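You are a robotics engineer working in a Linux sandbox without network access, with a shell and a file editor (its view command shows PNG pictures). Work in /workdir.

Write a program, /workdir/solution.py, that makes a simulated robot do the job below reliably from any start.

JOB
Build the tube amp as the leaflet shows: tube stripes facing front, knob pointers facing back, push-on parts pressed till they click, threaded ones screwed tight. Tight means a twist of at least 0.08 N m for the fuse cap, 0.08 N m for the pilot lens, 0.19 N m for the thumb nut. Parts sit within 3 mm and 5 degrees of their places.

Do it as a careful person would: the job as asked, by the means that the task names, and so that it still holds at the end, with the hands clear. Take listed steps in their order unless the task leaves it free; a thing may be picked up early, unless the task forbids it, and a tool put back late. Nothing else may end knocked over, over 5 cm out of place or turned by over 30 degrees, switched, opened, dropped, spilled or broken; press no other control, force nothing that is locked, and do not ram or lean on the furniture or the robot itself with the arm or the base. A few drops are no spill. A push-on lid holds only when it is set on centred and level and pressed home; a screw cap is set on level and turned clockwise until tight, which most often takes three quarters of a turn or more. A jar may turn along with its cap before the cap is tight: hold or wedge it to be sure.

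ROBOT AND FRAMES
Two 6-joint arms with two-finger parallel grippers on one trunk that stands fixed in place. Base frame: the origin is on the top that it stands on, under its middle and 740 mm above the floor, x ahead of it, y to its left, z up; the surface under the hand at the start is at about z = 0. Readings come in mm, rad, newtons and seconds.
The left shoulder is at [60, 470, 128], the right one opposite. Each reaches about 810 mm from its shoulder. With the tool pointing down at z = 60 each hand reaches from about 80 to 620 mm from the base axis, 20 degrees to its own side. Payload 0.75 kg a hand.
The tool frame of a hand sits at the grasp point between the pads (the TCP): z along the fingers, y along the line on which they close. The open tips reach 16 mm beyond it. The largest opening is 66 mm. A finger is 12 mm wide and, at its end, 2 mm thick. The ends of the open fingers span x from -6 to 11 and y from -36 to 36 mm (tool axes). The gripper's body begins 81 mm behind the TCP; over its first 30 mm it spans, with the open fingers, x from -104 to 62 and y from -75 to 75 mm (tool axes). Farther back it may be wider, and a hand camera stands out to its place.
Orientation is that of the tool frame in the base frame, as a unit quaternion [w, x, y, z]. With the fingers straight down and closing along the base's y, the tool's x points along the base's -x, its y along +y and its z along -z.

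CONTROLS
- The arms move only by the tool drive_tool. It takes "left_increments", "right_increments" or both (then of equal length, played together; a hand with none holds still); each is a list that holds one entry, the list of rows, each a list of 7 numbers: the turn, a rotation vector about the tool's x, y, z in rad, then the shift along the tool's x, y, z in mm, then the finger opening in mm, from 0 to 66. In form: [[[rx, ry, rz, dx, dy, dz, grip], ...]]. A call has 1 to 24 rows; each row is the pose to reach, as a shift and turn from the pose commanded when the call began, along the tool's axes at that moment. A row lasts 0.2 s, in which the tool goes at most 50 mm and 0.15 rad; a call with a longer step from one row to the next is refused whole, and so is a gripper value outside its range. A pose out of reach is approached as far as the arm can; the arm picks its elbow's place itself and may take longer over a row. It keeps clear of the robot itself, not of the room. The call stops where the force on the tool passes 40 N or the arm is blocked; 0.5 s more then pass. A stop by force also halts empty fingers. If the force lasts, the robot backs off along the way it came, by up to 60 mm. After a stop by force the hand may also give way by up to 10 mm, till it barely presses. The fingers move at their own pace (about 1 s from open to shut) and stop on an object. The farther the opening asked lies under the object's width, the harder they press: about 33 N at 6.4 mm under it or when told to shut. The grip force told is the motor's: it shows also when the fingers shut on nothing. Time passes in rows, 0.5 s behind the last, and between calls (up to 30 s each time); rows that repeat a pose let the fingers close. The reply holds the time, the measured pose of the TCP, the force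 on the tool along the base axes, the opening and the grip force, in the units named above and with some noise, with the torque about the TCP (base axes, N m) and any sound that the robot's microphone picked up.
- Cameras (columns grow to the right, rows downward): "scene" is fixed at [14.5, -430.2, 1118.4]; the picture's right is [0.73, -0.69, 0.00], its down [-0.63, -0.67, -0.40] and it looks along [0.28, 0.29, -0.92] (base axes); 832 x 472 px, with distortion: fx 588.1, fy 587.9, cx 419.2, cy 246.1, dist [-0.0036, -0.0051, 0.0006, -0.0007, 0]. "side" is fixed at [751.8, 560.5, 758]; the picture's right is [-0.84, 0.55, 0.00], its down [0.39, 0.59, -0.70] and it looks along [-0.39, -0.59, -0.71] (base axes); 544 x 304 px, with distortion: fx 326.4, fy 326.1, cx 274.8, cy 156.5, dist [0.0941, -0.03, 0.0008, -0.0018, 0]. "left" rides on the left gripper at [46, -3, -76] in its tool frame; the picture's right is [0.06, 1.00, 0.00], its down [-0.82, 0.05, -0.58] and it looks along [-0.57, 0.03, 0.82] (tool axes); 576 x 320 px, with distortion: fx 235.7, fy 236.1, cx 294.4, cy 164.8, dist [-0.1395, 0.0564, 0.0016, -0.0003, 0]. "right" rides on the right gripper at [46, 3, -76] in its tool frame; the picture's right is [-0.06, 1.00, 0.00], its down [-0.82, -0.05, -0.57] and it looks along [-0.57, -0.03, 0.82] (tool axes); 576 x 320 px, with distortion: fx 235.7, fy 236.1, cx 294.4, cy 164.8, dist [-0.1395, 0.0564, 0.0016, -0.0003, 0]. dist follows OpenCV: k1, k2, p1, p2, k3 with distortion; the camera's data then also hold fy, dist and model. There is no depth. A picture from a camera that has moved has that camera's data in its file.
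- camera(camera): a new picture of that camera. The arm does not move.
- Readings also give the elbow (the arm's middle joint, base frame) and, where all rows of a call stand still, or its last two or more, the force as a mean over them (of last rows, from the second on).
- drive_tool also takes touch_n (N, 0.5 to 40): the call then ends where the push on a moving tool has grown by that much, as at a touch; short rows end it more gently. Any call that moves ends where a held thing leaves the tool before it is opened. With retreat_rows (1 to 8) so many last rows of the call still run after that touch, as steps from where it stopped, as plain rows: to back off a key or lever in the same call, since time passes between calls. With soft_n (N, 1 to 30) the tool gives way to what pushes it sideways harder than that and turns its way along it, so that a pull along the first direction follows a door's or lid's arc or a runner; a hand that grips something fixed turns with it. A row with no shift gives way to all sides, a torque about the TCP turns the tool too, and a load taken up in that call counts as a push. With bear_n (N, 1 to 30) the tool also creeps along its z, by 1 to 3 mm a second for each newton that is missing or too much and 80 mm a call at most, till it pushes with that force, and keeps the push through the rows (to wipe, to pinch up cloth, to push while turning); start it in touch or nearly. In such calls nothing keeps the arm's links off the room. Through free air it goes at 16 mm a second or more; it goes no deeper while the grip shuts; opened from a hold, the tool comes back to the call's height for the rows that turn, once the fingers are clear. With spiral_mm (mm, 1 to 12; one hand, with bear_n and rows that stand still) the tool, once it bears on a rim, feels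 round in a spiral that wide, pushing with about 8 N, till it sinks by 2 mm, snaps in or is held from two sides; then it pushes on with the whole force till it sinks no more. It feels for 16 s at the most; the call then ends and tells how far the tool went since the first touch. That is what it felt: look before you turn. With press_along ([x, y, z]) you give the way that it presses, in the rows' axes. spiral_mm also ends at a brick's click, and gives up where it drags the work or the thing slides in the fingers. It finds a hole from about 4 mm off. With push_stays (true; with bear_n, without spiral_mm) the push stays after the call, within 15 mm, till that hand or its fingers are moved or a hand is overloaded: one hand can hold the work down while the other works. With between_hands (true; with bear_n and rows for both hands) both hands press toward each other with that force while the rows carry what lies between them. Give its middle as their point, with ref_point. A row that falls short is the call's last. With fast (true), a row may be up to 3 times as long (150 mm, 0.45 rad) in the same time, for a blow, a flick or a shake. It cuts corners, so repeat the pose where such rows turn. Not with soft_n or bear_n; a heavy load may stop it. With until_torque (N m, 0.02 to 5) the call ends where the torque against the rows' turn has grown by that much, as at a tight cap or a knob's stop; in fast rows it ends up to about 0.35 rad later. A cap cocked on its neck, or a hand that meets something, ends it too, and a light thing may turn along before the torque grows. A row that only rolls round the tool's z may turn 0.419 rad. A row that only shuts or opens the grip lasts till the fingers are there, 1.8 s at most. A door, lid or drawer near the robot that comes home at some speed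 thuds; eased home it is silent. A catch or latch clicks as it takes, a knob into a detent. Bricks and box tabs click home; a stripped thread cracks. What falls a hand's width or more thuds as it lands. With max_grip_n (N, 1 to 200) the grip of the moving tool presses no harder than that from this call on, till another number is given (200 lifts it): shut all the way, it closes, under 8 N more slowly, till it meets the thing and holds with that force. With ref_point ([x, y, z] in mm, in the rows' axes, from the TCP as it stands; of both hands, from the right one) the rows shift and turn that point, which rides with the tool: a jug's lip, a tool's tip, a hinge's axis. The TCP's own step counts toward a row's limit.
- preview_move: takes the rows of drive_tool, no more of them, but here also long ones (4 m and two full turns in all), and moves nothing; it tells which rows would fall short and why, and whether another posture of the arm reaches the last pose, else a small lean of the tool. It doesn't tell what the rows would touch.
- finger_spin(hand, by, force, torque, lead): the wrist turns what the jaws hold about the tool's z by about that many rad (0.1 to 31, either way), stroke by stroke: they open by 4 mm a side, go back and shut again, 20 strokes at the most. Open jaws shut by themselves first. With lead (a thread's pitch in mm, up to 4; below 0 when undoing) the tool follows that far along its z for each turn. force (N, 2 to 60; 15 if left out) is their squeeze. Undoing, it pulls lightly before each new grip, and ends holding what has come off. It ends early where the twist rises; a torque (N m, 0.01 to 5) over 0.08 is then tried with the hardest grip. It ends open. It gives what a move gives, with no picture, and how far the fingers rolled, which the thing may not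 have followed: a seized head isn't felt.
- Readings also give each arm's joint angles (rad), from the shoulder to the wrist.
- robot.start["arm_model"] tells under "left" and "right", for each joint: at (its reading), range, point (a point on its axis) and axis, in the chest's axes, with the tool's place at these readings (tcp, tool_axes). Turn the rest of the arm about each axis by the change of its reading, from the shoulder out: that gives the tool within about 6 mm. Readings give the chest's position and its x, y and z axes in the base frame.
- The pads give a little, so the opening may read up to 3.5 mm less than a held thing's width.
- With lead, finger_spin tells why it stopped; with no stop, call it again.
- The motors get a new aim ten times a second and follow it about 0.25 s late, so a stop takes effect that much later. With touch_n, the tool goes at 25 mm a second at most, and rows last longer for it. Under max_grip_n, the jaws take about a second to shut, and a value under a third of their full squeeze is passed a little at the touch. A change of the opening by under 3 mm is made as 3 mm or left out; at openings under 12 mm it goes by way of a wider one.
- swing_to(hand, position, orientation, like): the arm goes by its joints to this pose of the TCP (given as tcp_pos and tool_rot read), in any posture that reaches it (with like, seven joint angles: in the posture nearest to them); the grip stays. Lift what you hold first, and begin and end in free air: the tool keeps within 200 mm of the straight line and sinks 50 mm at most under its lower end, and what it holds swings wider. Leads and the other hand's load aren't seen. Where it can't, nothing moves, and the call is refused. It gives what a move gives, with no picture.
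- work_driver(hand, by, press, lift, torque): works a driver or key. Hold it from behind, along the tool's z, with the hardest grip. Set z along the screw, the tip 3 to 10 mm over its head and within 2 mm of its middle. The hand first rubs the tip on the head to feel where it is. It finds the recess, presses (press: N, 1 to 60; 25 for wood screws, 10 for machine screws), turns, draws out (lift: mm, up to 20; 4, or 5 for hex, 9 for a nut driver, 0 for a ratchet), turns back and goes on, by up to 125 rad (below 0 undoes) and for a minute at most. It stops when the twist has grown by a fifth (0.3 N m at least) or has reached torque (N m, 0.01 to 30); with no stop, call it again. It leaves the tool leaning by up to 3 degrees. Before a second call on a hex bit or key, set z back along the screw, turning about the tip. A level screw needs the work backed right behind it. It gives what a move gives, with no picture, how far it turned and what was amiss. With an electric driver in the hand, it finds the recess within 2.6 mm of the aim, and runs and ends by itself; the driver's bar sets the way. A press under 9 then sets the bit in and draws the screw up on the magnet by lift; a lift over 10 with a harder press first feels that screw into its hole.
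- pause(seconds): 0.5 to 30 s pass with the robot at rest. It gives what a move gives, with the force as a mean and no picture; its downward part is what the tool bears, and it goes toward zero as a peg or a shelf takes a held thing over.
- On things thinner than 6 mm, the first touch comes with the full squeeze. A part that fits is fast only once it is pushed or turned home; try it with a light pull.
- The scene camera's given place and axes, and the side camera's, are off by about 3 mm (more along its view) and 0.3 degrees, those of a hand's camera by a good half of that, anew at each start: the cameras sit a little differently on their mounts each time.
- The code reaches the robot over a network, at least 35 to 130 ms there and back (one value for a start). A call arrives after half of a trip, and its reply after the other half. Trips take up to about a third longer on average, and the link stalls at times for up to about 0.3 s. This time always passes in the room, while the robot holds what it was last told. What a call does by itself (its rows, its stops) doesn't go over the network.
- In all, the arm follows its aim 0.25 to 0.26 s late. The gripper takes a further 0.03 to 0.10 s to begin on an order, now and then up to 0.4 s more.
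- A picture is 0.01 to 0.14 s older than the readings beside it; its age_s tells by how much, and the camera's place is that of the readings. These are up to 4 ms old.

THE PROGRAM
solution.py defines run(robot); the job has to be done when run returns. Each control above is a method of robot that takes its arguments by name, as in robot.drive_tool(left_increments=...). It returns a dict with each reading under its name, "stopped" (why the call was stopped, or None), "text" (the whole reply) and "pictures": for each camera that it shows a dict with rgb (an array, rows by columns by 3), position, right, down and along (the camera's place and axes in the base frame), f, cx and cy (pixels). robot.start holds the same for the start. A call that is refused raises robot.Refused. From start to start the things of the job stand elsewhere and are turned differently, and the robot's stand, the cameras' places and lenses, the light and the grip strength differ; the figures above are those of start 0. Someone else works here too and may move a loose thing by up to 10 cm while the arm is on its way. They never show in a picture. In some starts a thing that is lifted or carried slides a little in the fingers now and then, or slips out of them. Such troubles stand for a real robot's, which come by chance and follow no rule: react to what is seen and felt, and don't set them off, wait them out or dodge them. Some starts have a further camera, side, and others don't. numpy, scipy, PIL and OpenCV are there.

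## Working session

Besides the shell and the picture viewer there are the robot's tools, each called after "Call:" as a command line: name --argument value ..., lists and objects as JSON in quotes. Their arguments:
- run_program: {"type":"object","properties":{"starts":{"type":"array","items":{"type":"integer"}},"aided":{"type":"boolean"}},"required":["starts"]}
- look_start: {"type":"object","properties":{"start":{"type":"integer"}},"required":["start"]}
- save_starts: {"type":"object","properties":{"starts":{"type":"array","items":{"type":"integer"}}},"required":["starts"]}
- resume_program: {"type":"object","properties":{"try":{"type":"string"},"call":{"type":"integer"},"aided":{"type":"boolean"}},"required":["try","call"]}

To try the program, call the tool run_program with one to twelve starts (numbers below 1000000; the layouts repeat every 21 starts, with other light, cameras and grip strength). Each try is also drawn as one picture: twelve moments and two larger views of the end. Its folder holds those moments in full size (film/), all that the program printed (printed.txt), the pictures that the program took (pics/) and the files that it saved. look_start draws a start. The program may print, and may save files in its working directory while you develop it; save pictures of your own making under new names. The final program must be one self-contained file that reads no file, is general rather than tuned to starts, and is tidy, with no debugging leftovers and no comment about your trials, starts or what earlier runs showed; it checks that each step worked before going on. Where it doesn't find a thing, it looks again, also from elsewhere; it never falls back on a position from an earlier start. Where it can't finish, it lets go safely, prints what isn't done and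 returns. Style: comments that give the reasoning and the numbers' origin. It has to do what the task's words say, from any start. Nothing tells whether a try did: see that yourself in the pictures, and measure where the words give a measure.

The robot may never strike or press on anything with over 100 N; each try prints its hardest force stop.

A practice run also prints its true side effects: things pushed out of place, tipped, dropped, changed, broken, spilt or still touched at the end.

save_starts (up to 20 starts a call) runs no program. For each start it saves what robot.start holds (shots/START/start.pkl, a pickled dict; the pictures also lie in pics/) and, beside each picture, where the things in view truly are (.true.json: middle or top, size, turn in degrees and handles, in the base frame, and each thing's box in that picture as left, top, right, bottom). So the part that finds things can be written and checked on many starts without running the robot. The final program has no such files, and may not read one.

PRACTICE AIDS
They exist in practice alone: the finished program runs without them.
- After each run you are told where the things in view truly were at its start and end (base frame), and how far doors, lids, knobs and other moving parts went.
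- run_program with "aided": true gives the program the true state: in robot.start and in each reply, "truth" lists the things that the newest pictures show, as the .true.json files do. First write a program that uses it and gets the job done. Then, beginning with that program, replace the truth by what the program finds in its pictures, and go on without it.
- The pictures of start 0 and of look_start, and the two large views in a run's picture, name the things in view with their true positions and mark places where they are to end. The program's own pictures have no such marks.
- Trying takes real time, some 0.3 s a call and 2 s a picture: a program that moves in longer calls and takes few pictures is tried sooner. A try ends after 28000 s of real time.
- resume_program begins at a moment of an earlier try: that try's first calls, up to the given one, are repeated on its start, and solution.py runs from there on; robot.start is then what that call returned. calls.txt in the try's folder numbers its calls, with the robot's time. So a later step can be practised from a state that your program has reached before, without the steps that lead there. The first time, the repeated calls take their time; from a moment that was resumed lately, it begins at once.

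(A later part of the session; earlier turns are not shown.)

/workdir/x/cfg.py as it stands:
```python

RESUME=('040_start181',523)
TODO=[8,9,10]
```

```bash
cd /workdir && cat src/i_job.py && cat src/g_plan.py
```

```text
# ------------------------------------------------------------------------------------------------
# The job
# ------------------------------------------------------------------------------------------------

TRIES = 7  # for each step


class Job(Fitter):
    def __init__(self, robot):
        super().__init__(robot)
        self.seats = self.cell.seats

    def loose_part(self, seat):
        """The part that stands loose in the seat, or else the one of its kind that is easiest to take."""
        loose = [part for part in self.cell.parts if part.kind is seat.kind and part.seat in (None, seat)]
        if not loose:
            raise Trouble(f"no {seat.kind.name} is to be seen")
        return min(loose, key=lambda part: (not seat.holds(part.frame), self.planner.ease(part, part.frame)))

    def confirm(self, part):
        if not self.cell.inspect(part):
            raise Trouble(f"a {part.kind.name} is not where it seemed to be")

    def plan_with_care(self, part, seat):
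        """Plans a move, and anew as long as the hand would come near other parts that haven't been looked at closely."""
        hand = hand_spheres(part.kind.opening)
        while True:
            move = self.planner.plan(part, seat)
            centres = apply(part.frame @ move.grasp, hand[:, :3])
            near = [other for other in self.cell.parts
                    if not other.checked and not other.seat and clearance(other.solids(), centres, hand[:, 3]) < 15]
            if not near:
                return move
            for other in near:
                self.confirm(other)

    def bring(self, seat):
        """Brings a part to the seat, by way of other places if need be, and holds it there. Gives the last move."""
        part = self.loose_part(seat)
        for _ in range(6):
            self.confirm(part)
            if self.planner.ease(part, part.frame) > 5.5:  # no grasp at all, or only such as have failed
                self.push_free(part)
                continue
            move = self.plan_with_care(part, seat)
            self.pick(part, move)
            self.set_in(part, move)
            if move.seat is seat:
                seat.part, part.seat = part, seat
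                return move
            self.open_and_rise(move.arm, part)
            part.loosen(4, 3)
        raise Trouble(f"the {part.kind.name} does not come to its place")

    def check_seated(self, seat, arm):
        """Looks at the part that the hand has just let go of. Gives how high it is above home, or None if it doesn't show."""
        part = seat.part
        self.cell.slid()
        view, offset = self.cell.look(arm), inv(seat.frame) @ part.frame
        part.frame = seat.frame @ shift(z=np.clip(offset[2, 3], 0, seat.play)) @ turn(Z, yaw_of(offset))
        part.doubt = np.zeros((6, 6))
        if not self.sight(part, view, (0.5, 0.5, 3), (0.4, 0.4, 1.5), part.frame):
            return None
        return place_of(part.frame - seat.frame)[2]

    def push_on(self, seat):
        move = self.bring(seat)
        arm, part = move.arm, seat.part
        # The guard only lies on its posts; all else clicks, some parts already while they are set in.
        clicked = self.cell.ear.clicks > 0 or seat.play and self.press(arm, seat.frame @ move.spin @ inv(part.hold), place_of(part.hold))
        self.open_and_rise(arm, part)
        height = self.check_seated(seat, arm)
        if seat.play and not clicked and height is not None:
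            arm, clicked = self.press_on_top(part)
            height = self.check_seated(seat, arm)
        if not clicked and (seat.play or height is None or height > 2.5):
            raise Trouble(f"the {part.kind.name} has not gone home")
        # Nothing sets a part straight in its socket, nor does it turn once it has clicked: it must come out again.
        if part.kind.marked and abs(self.cell.read_mark(part) or 0) > rad(4):
            raise Trouble(f"the {part.kind.name} faces the wrong way")

    def screw_in(self, seat):
        if not seat.filled:
            move = self.bring(seat)
            self.stroke(move.arm, seat.part, move.stroke, TIGHT_TWIST)  # till the thread has caught, the part would lean when let go
            self.open_and_rise(move.arm, seat.part)
        part = seat.part
        for _ in range(45):  # a nut takes 38 rad, and far from the arm a stroke is short
            offset = inv(seat.frame) @ part.frame
            part.frame = seat.frame @ shift(z=np.clip(offset[2, 3], 0, seat.play)) @ turn(Z, yaw_of(offset))
            move = self.planner.plan_stroke(part)
            self.grip(part, move)
            seated = self.stroke(move.arm, part, move.stroke, SEATED_TWIST)
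            # A stop takes the load off, so that a second, slow twist starts from nothing and proves the tightness.
            tight = seated and self.stroke(move.arm, part, 0.6, TIGHT_TWIST, 0.04)
            self.open_and_rise(move.arm, part)
            self.cell.slid()
            if tight:
                height = self.check_seated(seat, move.arm)
                if height is None or height < 2.5:
                    return
                # Tight while still high: the thread is crossed.
                self.grip(part, move)
                self.stroke(move.arm, part, -1.5, 1)
                self.open_and_rise(move.arm, part)
        raise Trouble(f"the {part.kind.name} does not get tight")

    def fill(self, seat):
        (self.screw_in if seat.torque else self.push_on)(seat)
        seat.part.frame, seat.fast = seat.frame, True

    def empty_hands(self):
        """Puts back what a hand holds, unless it stands in its seat or is gone."""
        for arm in self.cell.arms:
            part = arm.part
            if part:
                arm.relax()
                part.move(arm.tool @ part.hold)
            if part and arm.width < part.kind.width - 8:
                arm.part = part.hold = None
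                self.cell.lose(part)
            elif part:
                if not part.seat:
                    self.lift_clear(arm)
                    self.set_in(part, part.way_back)
                self.open_and_rise(arm, part)

    def recover(self, seat):
        """After a trouble: frees the hands and makes sure of where things are."""
        cell = self.cell
        self.planner.snags += [arm.tool for arm in cell.arms]
        self.empty_hands()
        cell.follow_stands()
        for part in cell.parts:
            part.checked = False
        if cell.ear.clicks < 0:  # a pop without a snap: the nearest push-on part has been levered out
            cell.ear.clicks, fast = 0, [other for other in self.seats[::-1] if other.fast and other.play and not other.torque]
            if fast:
                self.press_on_top(min(fast, key=lambda other: norm(place_of(other.frame - seat.frame)[:2])).part)
            cell.ear.clicks = 0
        part = seat.part
        if seat.filled:
            part.seat = None
            if cell.inspect(part) and seat.torque and seat.holds(part.frame) and axis_of(part.frame)[2] > np.cos(rad(8)):
                part.seat = seat  # its thread has caught
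        for kind in KINDS.values():
            if cell.missing(kind) and (kind is seat.kind or kind in cell.last_seen):
                cell.look_for(kind)

    def persist(self, step, remedy):
        """Tries a step, with the remedy before each further try. Says whether it worked."""
        for attempt in range(TRIES):
            try:
                if attempt:
                    remedy()
                step()
                return True
            except (Trouble, self.cell.robot.Refused) as trouble:
                print(f"Trouble: {trouble}.")
        return False

    def build(self):
        if not self.persist(self.cell.get_to_know, self.empty_hands):
            raise Trouble("the things are not found")
        for seat in self.seats:
            self.cell.ear.clicks, self.planner.snags = 0, []
            # A part that is in its seat, though not proved fast, doesn't stand in the way of the next steps.
            if not self.persist(lambda: self.fill(seat), lambda: self.recover(seat)) and not seat.filled:
                raise Trouble(f"the {seat.kind.name} can't be fitted")
            self.empty_hands()

    def withdraw(self):
        """Lets go and takes the arms away, as far as that can be done."""
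        try:
            self.empty_hands()
        except (Trouble, self.cell.robot.Refused):
            for arm in self.cell.arms:
                if arm.part:
                    arm.glide(shift(z=-60) @ arm.tool, step=4, touch_n=8)
                    self.open_and_rise(arm, arm.part)
        for arm in self.cell.arms:
            self.cell.park(arm)


def run(robot):
    job = Job(robot)
    for stage in (job.build, job.withdraw):
        try:
            stage()
        except (Trouble, robot.Refused) as trouble:
            print(f"Stopped: {trouble}.")
    left = [seat.kind.name for seat in job.seats if not seat.fast]
    print("Not done: " + ", ".join(left) if left else "The amp is built.")


# ------------------------------------------------------------------------------------------------
# Choosing arm and grasp, and a place to set a part down on where no one grasp will do
# ------------------------------------------------------------------------------------------------

HOVER = 14.0  # how far a part or the finger tips stay above what they are to meet, till a picture has been taken
PUSH_GAP = 3.0  # how far behind a part the tips come down to push it


@dataclass
class Move:
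    cost: float
    arm: Arm
    grasp: np.ndarray  # the tool's pose in the part's frame
    seat: Seat
    spin: np.ndarray  # the part's pose in the seat's frame
    stroke: float = 0.0  # how far the hand can then turn it clockwise


def rise_for(kind, frame, tools):
    """How far the open hand must go up for its tips to clear a part in this pose."""
    top = (apply(frame, kind.spheres[:, :3])[:, 2] + kind.spheres[:, 3]).max()
    return top + HOVER - (place_of(tools) + TIP * axis_of(tools))[..., 2]


def strokes(costs):
    """For each grasp: through how many spins the hand can turn on clockwise."""
    free, steps = np.isfinite(costs), 0
    for step in range(1, costs.shape[-1]):
        free = free & np.isfinite(np.roll(costs, step, -1))
        steps = steps + free
    return steps


def links(first, second):
    """The cost of one grasp in two poses, by the part's spin in the second: spins x arms x grips x grasp's spins."""
    return np.array([first + np.roll(second, -spin, -1) for spin in range(first.shape[-1])])


def levelling(frame):
    """The spin about its axis from which grasps are tabled for a part in this pose, so that some close level."""
    return turn(Z, np.arctan2(-frame[2, 1], -frame[2, 0]) * (abs(frame[2, 2]) < 0.98))


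class Planner:
    def __init__(self, cell):
        self.cell = cell
        self.snags = []  # the tool's poses where the present step has gone wrong before

    def shyness(self, tools):
        """A cost for being placed and turned like one of the snags, so that the next try is another one."""
        twists = [twist_between(snag, tools) / [0.6, 0.6, 0.6, 25, 25, 100] for snag in self.snags]
        return sum(1.5 * np.exp(-(twist ** 2).sum(-1)) for twist in twists)

    def costs(self, part, frame, depth=0.0, wanted=True):
        """What each grasp of the part in this pose costs, by arm, grip and spin. The cost is infinite where an arm
        can't come straight down to it. It grows with the hand's tilt, near things and joint limits, for
        a stretched arm, whose height is hard to set, and where a neighbour hides the part from the camera."""
        cell, kind = self.cell, part.kind
        tools = frame @ kind.grasps
        tilt, slant = angle_between(axis_of(tools), -Z), np.abs(tools[..., 2, 1])
        costs, solids = np.full((2, *tilt.shape), np.inf), cell.furniture + cell.things([part])
        for arm, cost, chosen in zip(cell.arms, costs, np.broadcast_to(wanted & (tilt < rad(68)) & (slant < 0.55), costs.shape)):
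            heights = np.array([0, 0.3, 1])[:, None] * np.maximum(rise_for(kind, frame, tools[chosen]), depth + HOVER)
            joints = arm.joints_for(shift(z=heights) @ tools[chosen])
            slack, gap = joint_slack(joints).min(0), np.zeros(chosen.sum())
            free = (slack > 0) & (np.ptp(joints, axis=0).max(-1) < 1)
            for stage in joints[::-1]:
                gap[free] = cell.gaps(arm, stage[free], kind.opening, solids)
                free &= gap > 1
            cost[chosen] = np.where(free, 0.5 * (tilt[chosen] / rad(45)) ** 2 + (slant[chosen] / 0.35) ** 2
                                    + np.maximum(1 - gap / 6, 0) ** 2 + np.maximum(1 - slack / 0.2, 0) ** 2
                                    + np.maximum(2.1 - 2 * joints[0, :, 2], 0) ** 2, np.inf)
        if not depth:
            core = apply(frame, [kind.core * Z])[0]
            eyes = place_of(shift(z=rise_for(kind, frame, tools)) @ tools @ cell.arms[0].mount)
            costs += 2 * np.any([solid.hides(eyes, core) for solid in solids if solid.half.min() > 5 and solid.distance(core) > 0], 0)
        off_middle = 0 if kind.round else np.abs(kind.grasps[..., 0, 3]) / 150  # the guard would hang askew
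        return costs + off_middle + self.shyness(tools)

    def ease(self, part, frame):
        """The cost of the best grasp of the part in this pose."""
        return self.costs(part, frame @ levelling(frame)).min()

    def seat_costs(self, part, seat, frame):
        """The costs in a socket count double, and a thread wants long strokes. Also gives those, in rad."""
        costs = 2 * self.costs(part, frame, seat.depth * (part.seat is None))
        # A camera that looks along a long part's axis sees neither its lower end nor how it leans.
        sights = apply(part.kind.grasps, [place_of(self.cell.arms[0].mount)])[..., 0, :]
        costs += (part.kind.height > 30) * 1.5 * np.maximum(1 - np.hypot(sights[..., 0], sights[..., 1]) / 60, 0)
        turns = strokes(costs) * 2 * np.pi / part.kind.spins
        return costs + (seat.torque > 0) * 2.5 / (turns + 0.3), turns

    def best(self, part, costs, seat, spins, turns=None):
        """The cheapest move among the links with these spins."""
        kind, costs = part.kind, costs[spins]
        costs = costs + self.cell.random.uniform(0, 0.05, costs.shape)  # so that a second try differs from the first
        spin, arm, grip, around = np.unravel_index(costs.argmin(), costs.shape)
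        stroke = 0 if turns is None else turns[arm, grip, (around + spins[spin]) % kind.spins]
        return Move(costs.min(), self.cell.arms[arm], kind.grasps[grip, around], seat, kind.spun(spins[spin]), stroke)

    def stopovers(self, part, pitch):
        """Free places for setting the part down with its axis at this angle from the vertical."""
        cell, kind, others = self.cell, part.kind, self.cell.obstacles([part])
        rings = [] if pitch else [ring for ring in cell.rings(kind) if kind.fits_among(cell.loose_solids([part]), ring.frame, 1)]
        if not pitch and kind.sections[0][2] < 0.3 * kind.core:  # it doesn't stand safely on its stem
            return rings
        places = cell.places(FIELD_X, FIELD_Y)
        reach = np.ones((int(kind.size / 2) + 3,) * 2)
        flat = cv2.erode(places[..., 2], reach) == cv2.dilate(places[..., 2], reach)
        places = places[::4, ::4][(flat & (places[..., 2] < PLATE))[::4, ::4]]
        room = np.min([solid.distance(places + 15 * Z) for solid in others], 0)
        out = np.array([norm(places - arm.shoulder, axis=1) for arm in cell.arms])
        merits = np.where((room > kind.size * np.sin(pitch) + 30) & (out.min(0) > 250), np.minimum(room, 90) - out.max(0) / 10, -np.inf)
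        frames, yaws = [], np.arange(0, 360, 60 if np.sin(pitch) > 0.1 else 360)
        while np.isfinite(merits).any() and len(frames) < max(6 * len(yaws), 10):
            place = places[merits.argmax()]
            merits[norm(places - place, axis=1) < 80] = -np.inf
            rests = turn(Z, rad(yaws + 30 * (len(frames) % 12 == 6))) @ turn(Y, pitch)
            frames += list(pose(place + kind.rest_height(pitch) * Z) @ rests @ shift(z=-kind.core))
        return rings + [Seat(kind, None, frame) for frame in frames]

    def plan(self, part, seat):
        """The next move: to the seat if a good grasp fits both ends, else to where the part can be taken anew."""
        kind, spins, level = part.kind, np.arange(part.kind.spins), levelling(part.frame)
        here = self.costs(part, part.frame @ level)
        there, turns = self.seat_costs(part, seat, seat.frame @ level)
        move = self.best(part, links(here, there), seat, spins[:1] if kind.marked else spins, turns)
        move.cost = move.cost if part.oriented else np.inf

        wanted = np.isfinite(here + np.zeros_like(there)).any(-1, keepdims=True) | np.isfinite(there).any(-1, keepdims=True)
        # Upright is best. What is upside down and hemmed in may first have to go to a freer place as it is.
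        upright = np.full(here.shape, np.inf)
        for pitch, enough in ((0, 3), (np.pi / 2, 8), (angle_between(axis_of(part.frame), Z), 99)):
            for stop in self.stopovers(part, pitch) if move.cost > enough else ():
                between = self.costs(part, stop.frame, stop.depth, wanted)
                onward = links(there, between).min((1, 2, 3))
                if not part.oriented:  # the mark must come round to the other side
                    onward = 4 + (stop.frame @ kind.spun(spins))[:, :3, 1] @ (part.frame @ level)[:3, 1] + 6 * pitch
                # Where two moves won't do either, the part should get upright, or to where it can be set upright.
                upright = upright if pitch else np.minimum(upright, between)
                detour = 20 + 3 * pitch + min(links(upright, between).min(), 5) / 2 + self.cell.random.uniform(0, 0.5)
                onward = np.minimum(onward if kind.marked else np.full(kind.spins, onward.min()), detour)
                way = self.best(part, links(here, between) + 1.5 + onward[:, None, None, None], stop, spins)
                move = min(move, way, key=lambda option: option.cost)
        if np.isinf(move.cost):
            raise Trouble(f"no way is found to bring the {kind.name} to its place")
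        move.grasp, move.spin = level @ move.grasp, (level if move.seat is seat else np.eye(4)) @ move.spin @ inv(level)
        return move

    def plan_stroke(self, part):
        """The grasp from which a threaded part can best be turned on."""
        costs, turns = self.seat_costs(part, part.seat, part.frame)
        move = self.best(part, costs[None], part.seat, [0], turns)
        if np.isinf(move.cost):
            raise Trouble(f"no arm can turn the {part.kind.name}")
        return move

    def plan_press(self, part, opening):
        """The pose in which the finger tips best stand on top of a seated part. Gives arm, pose and the point of touch."""
        cell, leans = self.cell, rad(np.arange(-60, 61, 10))
        points = np.array([(PAD - 6 * np.sign(lean), 0, TIP) for lean in leans])  # a leaning tip stands on its lower edge
        tools = (part.seat.frame @ shift(z=part.kind.height) @ turn(Z, rad(np.arange(0, 360, 15)))[:, None]
                 @ turn(Y, leans) @ HAND_DOWN @ pose(-points))
        options = []
        for arm in cell.arms:
            joints = arm.joints_for(shift(z=[0, 2 * HOVER])[:, None, None] @ tools)
            slack = joint_slack(joints).min(0)
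            for at in zip(*np.nonzero(slack > 0)):
                gap = cell.gaps(arm, joints[0][at], opening, cell.furniture + cell.things([part]))
                cost = 2 * leans[at[1]] ** 2 + max(1 - gap / 8, 0) ** 2 + max(1 - slack[at] / 0.3, 0) ** 2 + self.shyness(tools[at])
                options += [(cost, arm, tools[at], points[at[1]])] * bool(gap > 1)
        if not options:
            raise Trouble(f"no arm can press on the {part.kind.name}")
        return min(options, key=lambda option: option[0])[1:]

    def pushes(self, part, floor):
        """Ways and lengths by which the part can slide to where it is easier to take, the best first."""
        kind, (x, y, z) = part.kind, axis_of(part.frame)
        others = self.cell.obstacles([part]) + [board.solids()[0] for board in self.cell.boards if floor < BOARD_TOP]
        lengths, options = np.arange(0, 91, 5), []
        for step in range(8):
            way = turn(Z, np.arctan2(y, x) + step * np.pi / 4)[:3, 0]
            gaps = clearance(others, apply(pose(np.outer(lengths, way)) @ part.frame, kind.spheres[:, :3]), kind.spheres[:, 3])
            level = self.cell.floors(part.core + np.outer(lengths + 5, way))[:, 2] == floor  # it must not fall off a board
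            rolls = abs(z) < 0.2 and step % 4 > 0  # pushed from the side, what lies flat may roll anywhere
            for length in lengths[np.cumprod(level & (gaps > min(gaps[0], 1) - 1.5)) > 0][3::3]:
                ease = max(self.ease(part, pose(slid * way) @ part.frame) for slid in (length - 4, length + 2))
                # Where no push promises a grasp, any one at least makes the part lie differently.
                options.append((min(ease, self.cell.random.uniform(20, 25)) + length / 100 + 3 * rolls, way, length))
        return [option[1:] for option in sorted(options, key=lambda option: option[0])]

    def plan_push(self, part):
        """A push with the shut finger tips that frees a wedged part. Gives the arm, the tool's first pose and the shift."""
        cell, arm, fingers = self.cell, self.cell.nearest_arm(part.core), hand_spheres(0)[:2 * len(FINGER_SPHERES)]
        x, y, floor = cell.floors(part.core[None])[0]
        solids, backs = cell.furniture + cell.things([part]), np.arange(8, part.kind.size + 40, 1.5)
        for way, length in self.pushes(part, floor)[:20]:
            # The hand's spin, its lean about x and y, its offset to the side and its lift are drawn at random, then round the best ones.
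            draws, push = cell.random.normal(0, [2, 0.4, 0.4, 2, 8], (1200, 5)), (length + PUSH_GAP) * way
            for _ in range(4):
                # The lower the tips the better, but between a round part and a wall there is room only higher up.
                lifts = np.minimum(np.abs(draws[:, 4]), max(min(part.core[2] - floor, 16), 3))
                hands = (pose(np.outer(draws[:, 3], np.cross(Z, way)) + np.outer(lifts, Z), rotation(draws[:, 1:4] * [1, 1, 0]))
                         @ turn(Z, draws[:, 0]))
                tools = pose((x, y, floor + 6) - np.outer(backs, way))[:, None] @ hands @ HAND_DOWN @ shift(-PAD, 0, -TIP)
                back = (clearance(part.solids(), apply(tools, fingers[:, :3]), fingers[:, 3]) > PUSH_GAP).argmax(0)
                tools = tools[back, np.arange(len(draws))]
                joints = arm.joints_for(pose([0 * Z, push / 2, push, 20 * Z, 60 * Z, push + 60 * Z])[:, None] @ tools)
                free = (joint_slack(joints).min(0) > 0.05) & (np.ptp(joints, axis=0).max(-1) < 1) & (back > 0)
                gap = np.full(len(draws), -99.0)
                gap[free] = cell.gaps(arm, joints[:, free], 0, solids).min(0)
                costs = (backs[back] / 10 + ((draws[:, 1:] / [1, 1, 6, 12]) ** 2).sum(1) + 6 * np.maximum(1 - gap / 6, 0) ** 2
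                         + self.shyness(tools))
                draws = np.repeat(draws[np.argsort(costs)[:15]], 25, 0) + cell.random.normal(0, [0.15, 0.05, 0.05, 1, 1.5], (375, 5))
            if gap[costs.argmin()] > 1:
                return arm, tools[costs.argmin()], push
        raise Trouble(f"the fingers find no room at the {part.kind.name}")
```

```bash
cd /workdir && cat src/e_things.py; cat build.py go.sh
```

```text
# ------------------------------------------------------------------------------------------------
# Things: finding them in pictures and keeping track of them
# ------------------------------------------------------------------------------------------------

MODEL_ERROR = spread(0.3, 0.15)  # edges are never quite where a model has them
SIZE_ERROR = 0.015  # blur makes dark things look smaller and light ones larger, and so misleads on their distance
FAINT_MARK, CLEAR_MARK = 0.35, 0.6  # seen from in front a mark scores 0.65 to 0.8; seen from the side it scores less and misleads


def grid(xs, ys, step):
    """Rows and columns of points on the table."""
    return np.stack(np.meshgrid(np.arange(xs[0], xs[1] + 1e-6, step), np.arange(ys[0], ys[1] + 1e-6, step), [0.0]), -1)[:, :, 0]


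class Thing:
    """Something rigid, with its pose and the covariance of that pose's twist."""

    def __init__(self, shape, body, frame=None, doubt=None):
        self.shape, self.body, self.frame, self.doubt = shape, body, frame, doubt

    def solids(self):
        return [] if self.frame is None else [solid.moved(self.frame) for solid in self.body]

    def refine(self, view, solids, view_doubt=None):
        """A Kalman update from one picture. Gives the share of the thing's marks that were hit, or None if it isn't in view."""
        lever = carried(place_of(self.frame) - view.eye)
        outer = lever @ (view.doubt if view_doubt is None else view_doubt) @ lever.T + MODEL_ERROR
        sight = np.r_[0, 0, 0, place_of(self.frame) - view.eye]
        outer += np.outer(sight, sight) * SIZE_ERROR ** 2
        prior = 2 * (self.doubt + outer)
        found = fit(view, self.shape, self.frame, prior, solids)
        if found is not None and found.share >= 0.5:
            twist, noise = found.alone(self.frame, prior)
            gain = self.doubt @ inv(self.doubt + noise + outer)
            self.frame, self.doubt = nudged(self.frame, gain @ twist), (np.eye(6) - gain) @ self.doubt
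        return found and found.share


class Stand(Thing):
    """The chassis, a board or the leaflet: it stands flat on the table and may slide when it is pushed."""

    def covers(self, points):
        """Whether these points lie over or under its body."""
        return self.solids()[0].distance(points * [1, 1, 0] + BOARD_TOP / 2 * Z) < 0

    def search(self, views, xs, ys, yaws=(0, 360)):
        """Tries every place and turn within these bounds, then the best ones more finely."""
        def best(places, yaws, blur):
            results = []
            for yaw in yaws:
                scores = evidence(views, self.shape, pose(places) @ turn(Z, yaw), np.ones((len(views), len(places))), blur)
                results.append((scores.max(), yaw, places[scores.argmax()]))
            return sorted(results, key=lambda result: -result[0])

        rough, near = best(grid(xs, ys, 8).reshape(-1, 3), rad(np.arange(*yaws, 4)), 2.0), grid((-8, 8), (-8, 8), 2).reshape(-1, 3)
        score, yaw, place = max((best(place + near, yaw + rad(np.arange(-3, 3.1)), 1.0)[0] for _, yaw, place in rough[:8]),
                                key=lambda result: result[0])
        self.frame, self.doubt = pose(place) @ turn(Z, yaw), spread((0.02, 0.02, 1.5), (6, 6, 0.1))
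        return score


@dataclass(eq=False)
class Kind:
    name: str
    count: int
    board: int  # on which of the two it is laid out
    core: float  # the height of a point deep in the part ...
    paint: str  # ... that shows this paint from every side
    sections: tuple  # its bulk as cylinders: z from, z to, radius
    rests: tuple  # the angles of its axis from the vertical at which it can lie
    grips: tuple  # where along it the fingers may take it
    width: float  # between the fingers
    clutter: float = 0.96  # the most that rings, shadows and glints score as this part in close pictures
    twin: str = ""  # what it may be taken for from afar

    def __post_init__(self):
        self.shape = SHAPES[self.name]
        self.round = isinstance(self.shape, Turned)
        self.body = [cylinder(0, 0, (low, high), radius) for low, high, radius in self.sections] if self.round else [GUARD_BODY]
        self.height = self.sections[-1][1]
        self.marked = self.round and self.shape.mark is not None
        self.size = max(self.core, self.height - self.core, self.sections[-1][2])
        # Spheres that fill it: rows of x, y, z and radius.
        if self.round:
            rows = []
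            for low, high, radius in self.sections:
                small = min(radius, (high - low) / 2)
                around = np.unique((ring(0, 0, 0, radius - small, count=8)[:, :2]).round(3), axis=0)
                rows += [(*at, z, small) for z in np.linspace(low + small, high - small, int((high - low - 1) / small)) for at in around]
            self.spheres = np.array(rows)
        else:
            self.spheres = np.array([(x, y, 4, 4) for x in np.linspace(-114, 114, 20) for y in (-19, 0, 19)])
        # The tool's poses on it, by grip and by spin about its axis. A grip is a place on the part, a lean of the
        # hand about the line on which the fingers close, and a depth between the fingers.
        places = [h * Z for h in self.grips] if self.round else [(x, 0, 4) for x in self.grips]
        ways = list(itertools.product(places, range(-150, 151, 15)))
        if self.round and self.height < 40:  # where a small part stands on its head, the tips must stay off the table
            ways += itertools.product([(self.height - 11) * Z], range(135, 226, 15))
        grips = np.array([pose(place) @ turn(Y, rad(lean)) @ HAND_DOWN @ shift(-PAD, 0, -depth) for place, lean in ways for depth in (5, 10)])
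        self.opening, self.spins = self.width + 10, 36 if self.round else 2
        hand = hand_spheres(self.opening)
        grips = grips[clearance(self.body, apply(grips, hand[:, :3]), hand[:, 3]) > 2.5]
        self.grasps = self.spun(np.arange(self.spins)) @ grips[:, None]

    def spun(self, steps):
        return turn(Z, steps * 2 * np.pi / self.spins)

    def fits_among(self, solids, frames, slack):
        """Whether a part in these poses is clear of the solids."""
        return clearance(solids, apply(frames, self.spheres[:, :3]), self.spheres[:, 3]) > -slack

    def rest_height(self, pitch):
        """How high the core is when the part rests on a flat top at this angle."""
        return max((self.core - z) * np.cos(pitch) + radius * np.sin(pitch) for low, high, radius in self.sections for z in (low, high))


# In the order of the search: what is told apart most easily comes first and then stands in the way of mistakes.
ANY_WAY = (0, 60, 90, 120, 150, 180)
KINDS = {kind.name: kind for kind in (
    Kind("shield", 3, 0, 31, "red", ((0, 62, 14.8),), (0, 90, 180), (50, 40, 30), 28.6),
    Kind("capacitor", 2, 0, 38, "blue", ((0, 76, 13.6),), (0, 90, 180), (64, 52, 38), 27.2),
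    Kind("thumb nut", 2, 1, 9, "brass", ((0, 4, 7), (4, 14, 12.8)), (0, 90, 180), (9, 11), 25.6),
    Kind("guard", 1, 1, 8, "grey", ((0, 8, 118),), (0,), (-50, -25, 0, 25, 50), 46),
    Kind("rectifier", 1, 0, 56, "dark", ((0, 14, 9), (14, 34, 16), (34, 85, 14.4)), (0, 90), (62, 52, 44), 28.8),
    Kind("power tube", 2, 0, 60, "dark", ((0, 14, 9), (14, 34, 16), (34, 93, 14.4)), (0, 90), (70, 58, 44), 28.8),
    Kind("small tube", 3, 0, 46, "grey", ((0, 7, 6), (7, 55, 10.5)), (0, 90), (38, 30), 21),
    Kind("knob", 3, 1, 11, "grey", ((0, 18, 11.5),), (0, 95, 180), (9, 12), 21.4, clutter=1.2),
    Kind("pilot lens", 1, 1, 15, "green", ((0, 7, 6), (7, 18, 11.7), (18, 24.6, 5)), ANY_WAY, (12.5,), 23.4, 0.88, "fuse cap"),
    Kind("fuse cap", 1, 1, 28, "grey", ((0, 21.3, 3), (21.3, 35, 12.1)), ANY_WAY[1:], (28,), 24.2, twin="pilot lens"),
)}


class Part(Thing):
    def __init__(self, kind, frame):
        super().__init__(kind.shape, kind.body, frame, spread(4, 2))
        self.kind = kind
        self.sure = False  # whether close pictures have shown that it is of this kind ...
        self.checked = False  # ... and, since the last trouble, where it is
        self.hold = None  # its pose in the tool's frame while it is held
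        self.seat = None  # where it has been set in on the chassis
        self.way_back = None  # the move that puts it where it was taken from

    @property
    def core(self):
        return place_of(self.frame) + self.kind.core * axis_of(self.frame)

    @property
    def oriented(self):
        """Whether its turn about its axis is known, as far as that matters."""
        return not self.kind.marked or isinstance(self.shape, Marked)

    @property
    def load(self):
        """Its spheres in the axes of the tool that holds it."""
        return np.c_[apply(self.hold, self.kind.spheres[:, :3]), self.kind.spheres[:, 3]]

    def taken_for(self, kind):
        """A part of another kind in its place."""
        return Part(kind, self.frame @ shift(z=self.kind.core - kind.core))

    def straighten(self):
        """What stands or lies nearly straight does so exactly: the table tells that better than the pictures."""
        axis = axis_of(self.frame)
        for rest in (Z, -Z, unit(axis * [1, 1, 0])):
            if angle_between(axis, rest) < rad(4):
                self.frame = aligned(self.frame @ shift(z=self.kind.core), rest) @ shift(z=-self.kind.core)

    def move(self, frame):
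        turned = np.kron(np.eye(2), frame[:3, :3] @ self.frame[:3, :3].T)
        self.frame, self.doubt = frame, turned @ self.doubt @ turned.T

    def loosen(self, degrees, mm, frame=None):
        """Allows for a turn and a shift that no picture has shown yet: about the core, or along the axes of a frame."""
        frame = pose(self.core) if frame is None else frame
        lever = carried(place_of(self.frame - frame)) @ np.kron(np.eye(2), frame[:3, :3])
        self.doubt = self.doubt + lever @ spread(degrees, mm) @ lever.T

    def find_mark(self, views, solids):
        """Turns the pose about the part's axis till the stripe or pointer meets the pictures'. Gives how well it does, up to 1."""
        shape = self.kind.shape
        frames = self.frame @ turn(Z, rad(np.arange(0, 360, 2)))
        total, count = 0, 0.3
        for view in views:
            uv, across = view.normals(shape.mark, inv(frames) @ view.frame)
            seen = shape.facing_mark(apply(inv(frames), [view.eye])[:, 0]) > 0.3
            seen &= view.sees(apply(frames, shape.mark[:, :3]), solids).all(1)
            # Both of its edges must be there, for one alone may be a highlight's.
            total += seen * view.agreement(view.slopes(0.8), uv, across, shape.mark[:, 6]).reshape(len(frames), 2, -1).mean(2).min(1)
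            count += seen
        best = np.argmax(total / count)
        if (total / count)[best] > FAINT_MARK:
            self.frame, self.shape = frames[best], Marked(shape)
            self.doubt[:3, :3] += np.outer(axis_of(self.frame), axis_of(self.frame)) * rad(3) ** 2
        return (total / count)[best]

    def match(self, views, solids):
        """Fits the part and its mark to close views. Gives the share of its edges that are hit, and how clearly the mark shows."""
        self.shape = self.kind.shape
        share = np.median([self.refine(view, solids) or 0 for view in views])
        mark = self.find_mark(views, solids) if self.kind.marked else 1
        if isinstance(self.shape, Marked):
            for view in views:
                self.refine(view, solids)
        return share, mark


@dataclass(eq=False)
class Seat:
    """Where a part is to go: a socket of the chassis, a ring of a board, or just a place on the table."""
    kind: Kind
    stand: Stand
    spot: np.ndarray  # the part's pose in the stand's frame once it is home
    rims: tuple = ()  # how high above home it is where it has to get past an edge, from the top down
    play: float = 0.0  # how high it stays till it is pressed or screwed home
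    torque: float = 0.0  # in N m, if it is screwed in
    part: Part = None
    fast: bool = False

    @property
    def depth(self):
        return max(self.rims, default=0)

    @property
    def filled(self):
        return self.part is not None and self.part.seat is self

    @property
    def frame(self):
        return self.spot if self.stand is None else self.stand.frame @ self.spot

    def holds(self, frames):
        """Whether a part in these poses stands in it, if only loosely."""
        x, y, z = np.moveaxis(place_of(inv(self.frame) @ frames), -1, 0)
        return (np.hypot(x, y) < 6) & (z > -6) & (z < self.depth + 4) & (axis_of(frames)[..., 2] > 0.85)


def chassis_seats(chassis):
    """The leaflet's steps 2 to 9, in its order. Heights are those of the part's lower end: at home, and at each edge that it must get past."""
    rows = [("fuse cap", [FUSE_AT], 57.7, [FUSE_TOP], 4, 0.08),
            ("pilot lens", [LENS_AT], 59, [LENS_TOP], 4, 0.08),
            ("knob", KNOBS_AT, 59, [SHAFT_TOP], 1, 0),
            ("small tube", SMALL_AT, 58.5, [SMALL_TOP], 1, 0),
            ("shield", SMALL_AT, 56, [110, SMALL_TOP], 2, 0),
            ("capacitor", CLAMPS_AT, 56, [CLAMP_TOP], 1, 0),
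            ("power tube", OCTALS_AT[:2], 57, [OCTAL_TOP], 1, 0),
            ("rectifier", OCTALS_AT[2:], 57, [OCTAL_TOP], 1, 0),
            ("guard", [(0, 0)], POST_TOP, [STUD_TOP], 0, 0),
            ("thumb nut", POSTS_AT, 168, [STUD_TOP], 4, 0.19)]
    return [Seat(KINDS[name], chassis, shift(*at, home), tuple(np.subtract(rims, home)), play, torque)
            for name, places, home, rims, play, torque in rows for at in places]


def evidence(views, shape, frames, weights, blur):
    """The likeness over all views. A view counts by its weight; what few views show counts less."""
    total, count = np.zeros(len(frames)), np.full(len(frames), 0.3)
    for view, weight in zip(views, weights):
        some = weight > 0
        if some.any():
            score, share = likeness(view, shape, frames[some], blur)
            total[some] += weight[some] * share * score
            count[some] += weight[some] * share
    return total / count


def view_weights(views, points, solids):
    """How much each view tells about each point: nothing if it is hidden or far, and less from beyond 300 mm."""
    big, weights = [solid for solid in solids if solid.half.min() > 12], []
    for view in views:
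        weight = np.minimum(300 / norm(points - view.eye, axis=-1), 1) ** 2
        weight[weight < 0.45] = 0
        weight[weight > 0] *= view.sees(points[weight > 0], big)
        weights.append(weight)
    return np.array(weights)


def promising(kind, views, cores, weights):
    """How promising each place for a core is: all views should show its paint there, among edges of every direction."""
    total = 0
    for view, weight in zip(views, weights):
        slopes, scale = view.slopes(1.3).astype(np.float32), min(0.5 * kind.size, 12) * view.focal[0] / 300
        xx, xy, yy = (cv2.GaussianBlur(slopes[..., i] * slopes[..., j], (0, 0), scale) for i, j in ((0, 0), (0, 1), (1, 1)))
        corner = np.sqrt(np.maximum(xx + yy - (kind.size < 30) * np.hypot(xx - yy, 2 * xy), 0))  # a long part's edges are parallel
        painted = cv2.GaussianBlur((view.paints >> PAINTS.index(kind.paint) & 1).astype(np.float32), (0, 0), 2)
        total = total + weight * view.lookup(corner * (0.15 + painted ** 2), view.project(cores))
    return total / (weights.sum(0) + 0.5)


def seek(kind, views, places, weights, solids, sockets, guesses, random):
    """Seeks parts of a kind that rest on a grid of places or near one of the guessed poses. They are clear of the solids,
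    or stand in one of the sockets. The weights are those of view_weights for the places. Gives scores and poses, the best first."""
    to_origin = shift(z=-kind.core)
    heights = np.array([kind.rest_height(pitch) for pitch in rad(kind.rests)])
    starts = [(frame @ inv(to_origin), view_weights(views, apply(frame, [kind.core * Z]), solids)[:, 0]) for frame in guesses]
    for pitch, height, promise in zip(rad(kind.rests), heights, promising(kind, views, places + heights[:, None, None, None] * Z, weights[:, None])):
        cores = places + height * Z
        promise[promise > 0] *= clearance(solids, cores[promise > 0][:, None], 0) > 3
        promise *= promise >= 0.6 * cv2.dilate(promise, np.ones((9, 9)))  # so that one bold thing can't take all tries
        best = np.unravel_index(np.argsort(-promise, None)[:min(int(6000 / kind.size), np.count_nonzero(promise))], promise.shape)
        turns = 1 if kind.round and np.sin(pitch) < 0.01 else int(kind.size)
        frames = (pose(cores[best][:, None]) @ turn(Z, np.arange(turns) * 2 * np.pi / turns) @ turn(Y, pitch)).reshape(-1, 4, 4)
        tried = np.repeat(weights[:, best[0], best[1]], turns, 1)
        scores = evidence(views, kind.shape, frames @ to_origin, tried, 2.0)
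        left = kind.fits_among(solids, frames @ to_origin, 6 if kind.round else 30)
        for _ in range(4 + 3 * kind.count):
            if left.any():
                i = np.flatnonzero(left)[scores[left].argmax()]
                starts.append((frames[i], tried[:, i]))
                left &= (norm(place_of(frames) - place_of(frames[i]), axis=1) > 12) | (axis_of(frames) @ axis_of(frames[i]) < 0)
    if not starts:
        return []

    # Each start climbs by random steps that get smaller.
    frames, weights = (np.array(column) for column in zip(*starts))
    for step, blur in ((2.0, 2.0), (2.0, 2.0), (1.5, 2.0), (1.5, 1.3), (1.0, 1.3), (0.7, 1.0), (0.4, 1.0)):
        twists = random.normal(0, step * np.r_[np.array([0.7, 0.7, 1]) / kind.size, 1, 1, 0.7], (len(frames), 40, 6))
        # Along its length a long part looks much the same, the guard even from stripe to stripe.
        twists[:, 20:, 3:] += frames[:, None, :3, 2 * kind.round] * random.normal(0, step * kind.size / 12, (len(frames), 20, 1))
        twists[:, 0] = 0
        tried = nudged(frames[:, None], twists)
        scores = evidence(views, kind.shape, tried.reshape(-1, 4, 4) @ to_origin, np.repeat(weights.T, 40, 1), blur).reshape(-1, 40)
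        scores -= ~np.any([kind.fits_among(solids, tried @ to_origin, 4)] + [seat.holds(tried @ to_origin) for seat in sockets], 0)
        frames, scores = tried[np.arange(len(frames)), scores.argmax(1)], scores.max(1)
    return [(scores[i], frames[i] @ to_origin) for i in np.argsort(-scores)]


import sys,glob,re
def core():
    return ''.join(open(f).read() for f in sorted(glob.glob('/workdir/src/*.py')))
if __name__=='__main__':
    s=core()
    open('/workdir/core.py','w').write(s)
    for extra in sys.argv[1:]: s+='\n'+open(extra).read()
    open('/workdir/solution.py','w').write(s.rstrip()+'\n')
    compile(s,'solution.py','exec'); print(len(s.splitlines()),'lines')
#!/bin/bash
# go.sh "RESUME" "TODO" [extra]
printf "\nRESUME=$1\nTODO=$2\n" > x/cfg.py; python3 build.py x/dev.py x/cfg.py x/r.py $3
```

```bash
cd /workdir && ls runs | tail -8; grep -h "EXP" runs/042*/printed.txt | cut -c1-260
```

```text
040_start181
040_start182
040_start185
040_start188
040_start191
040_start192
041_start0
042_start181
```

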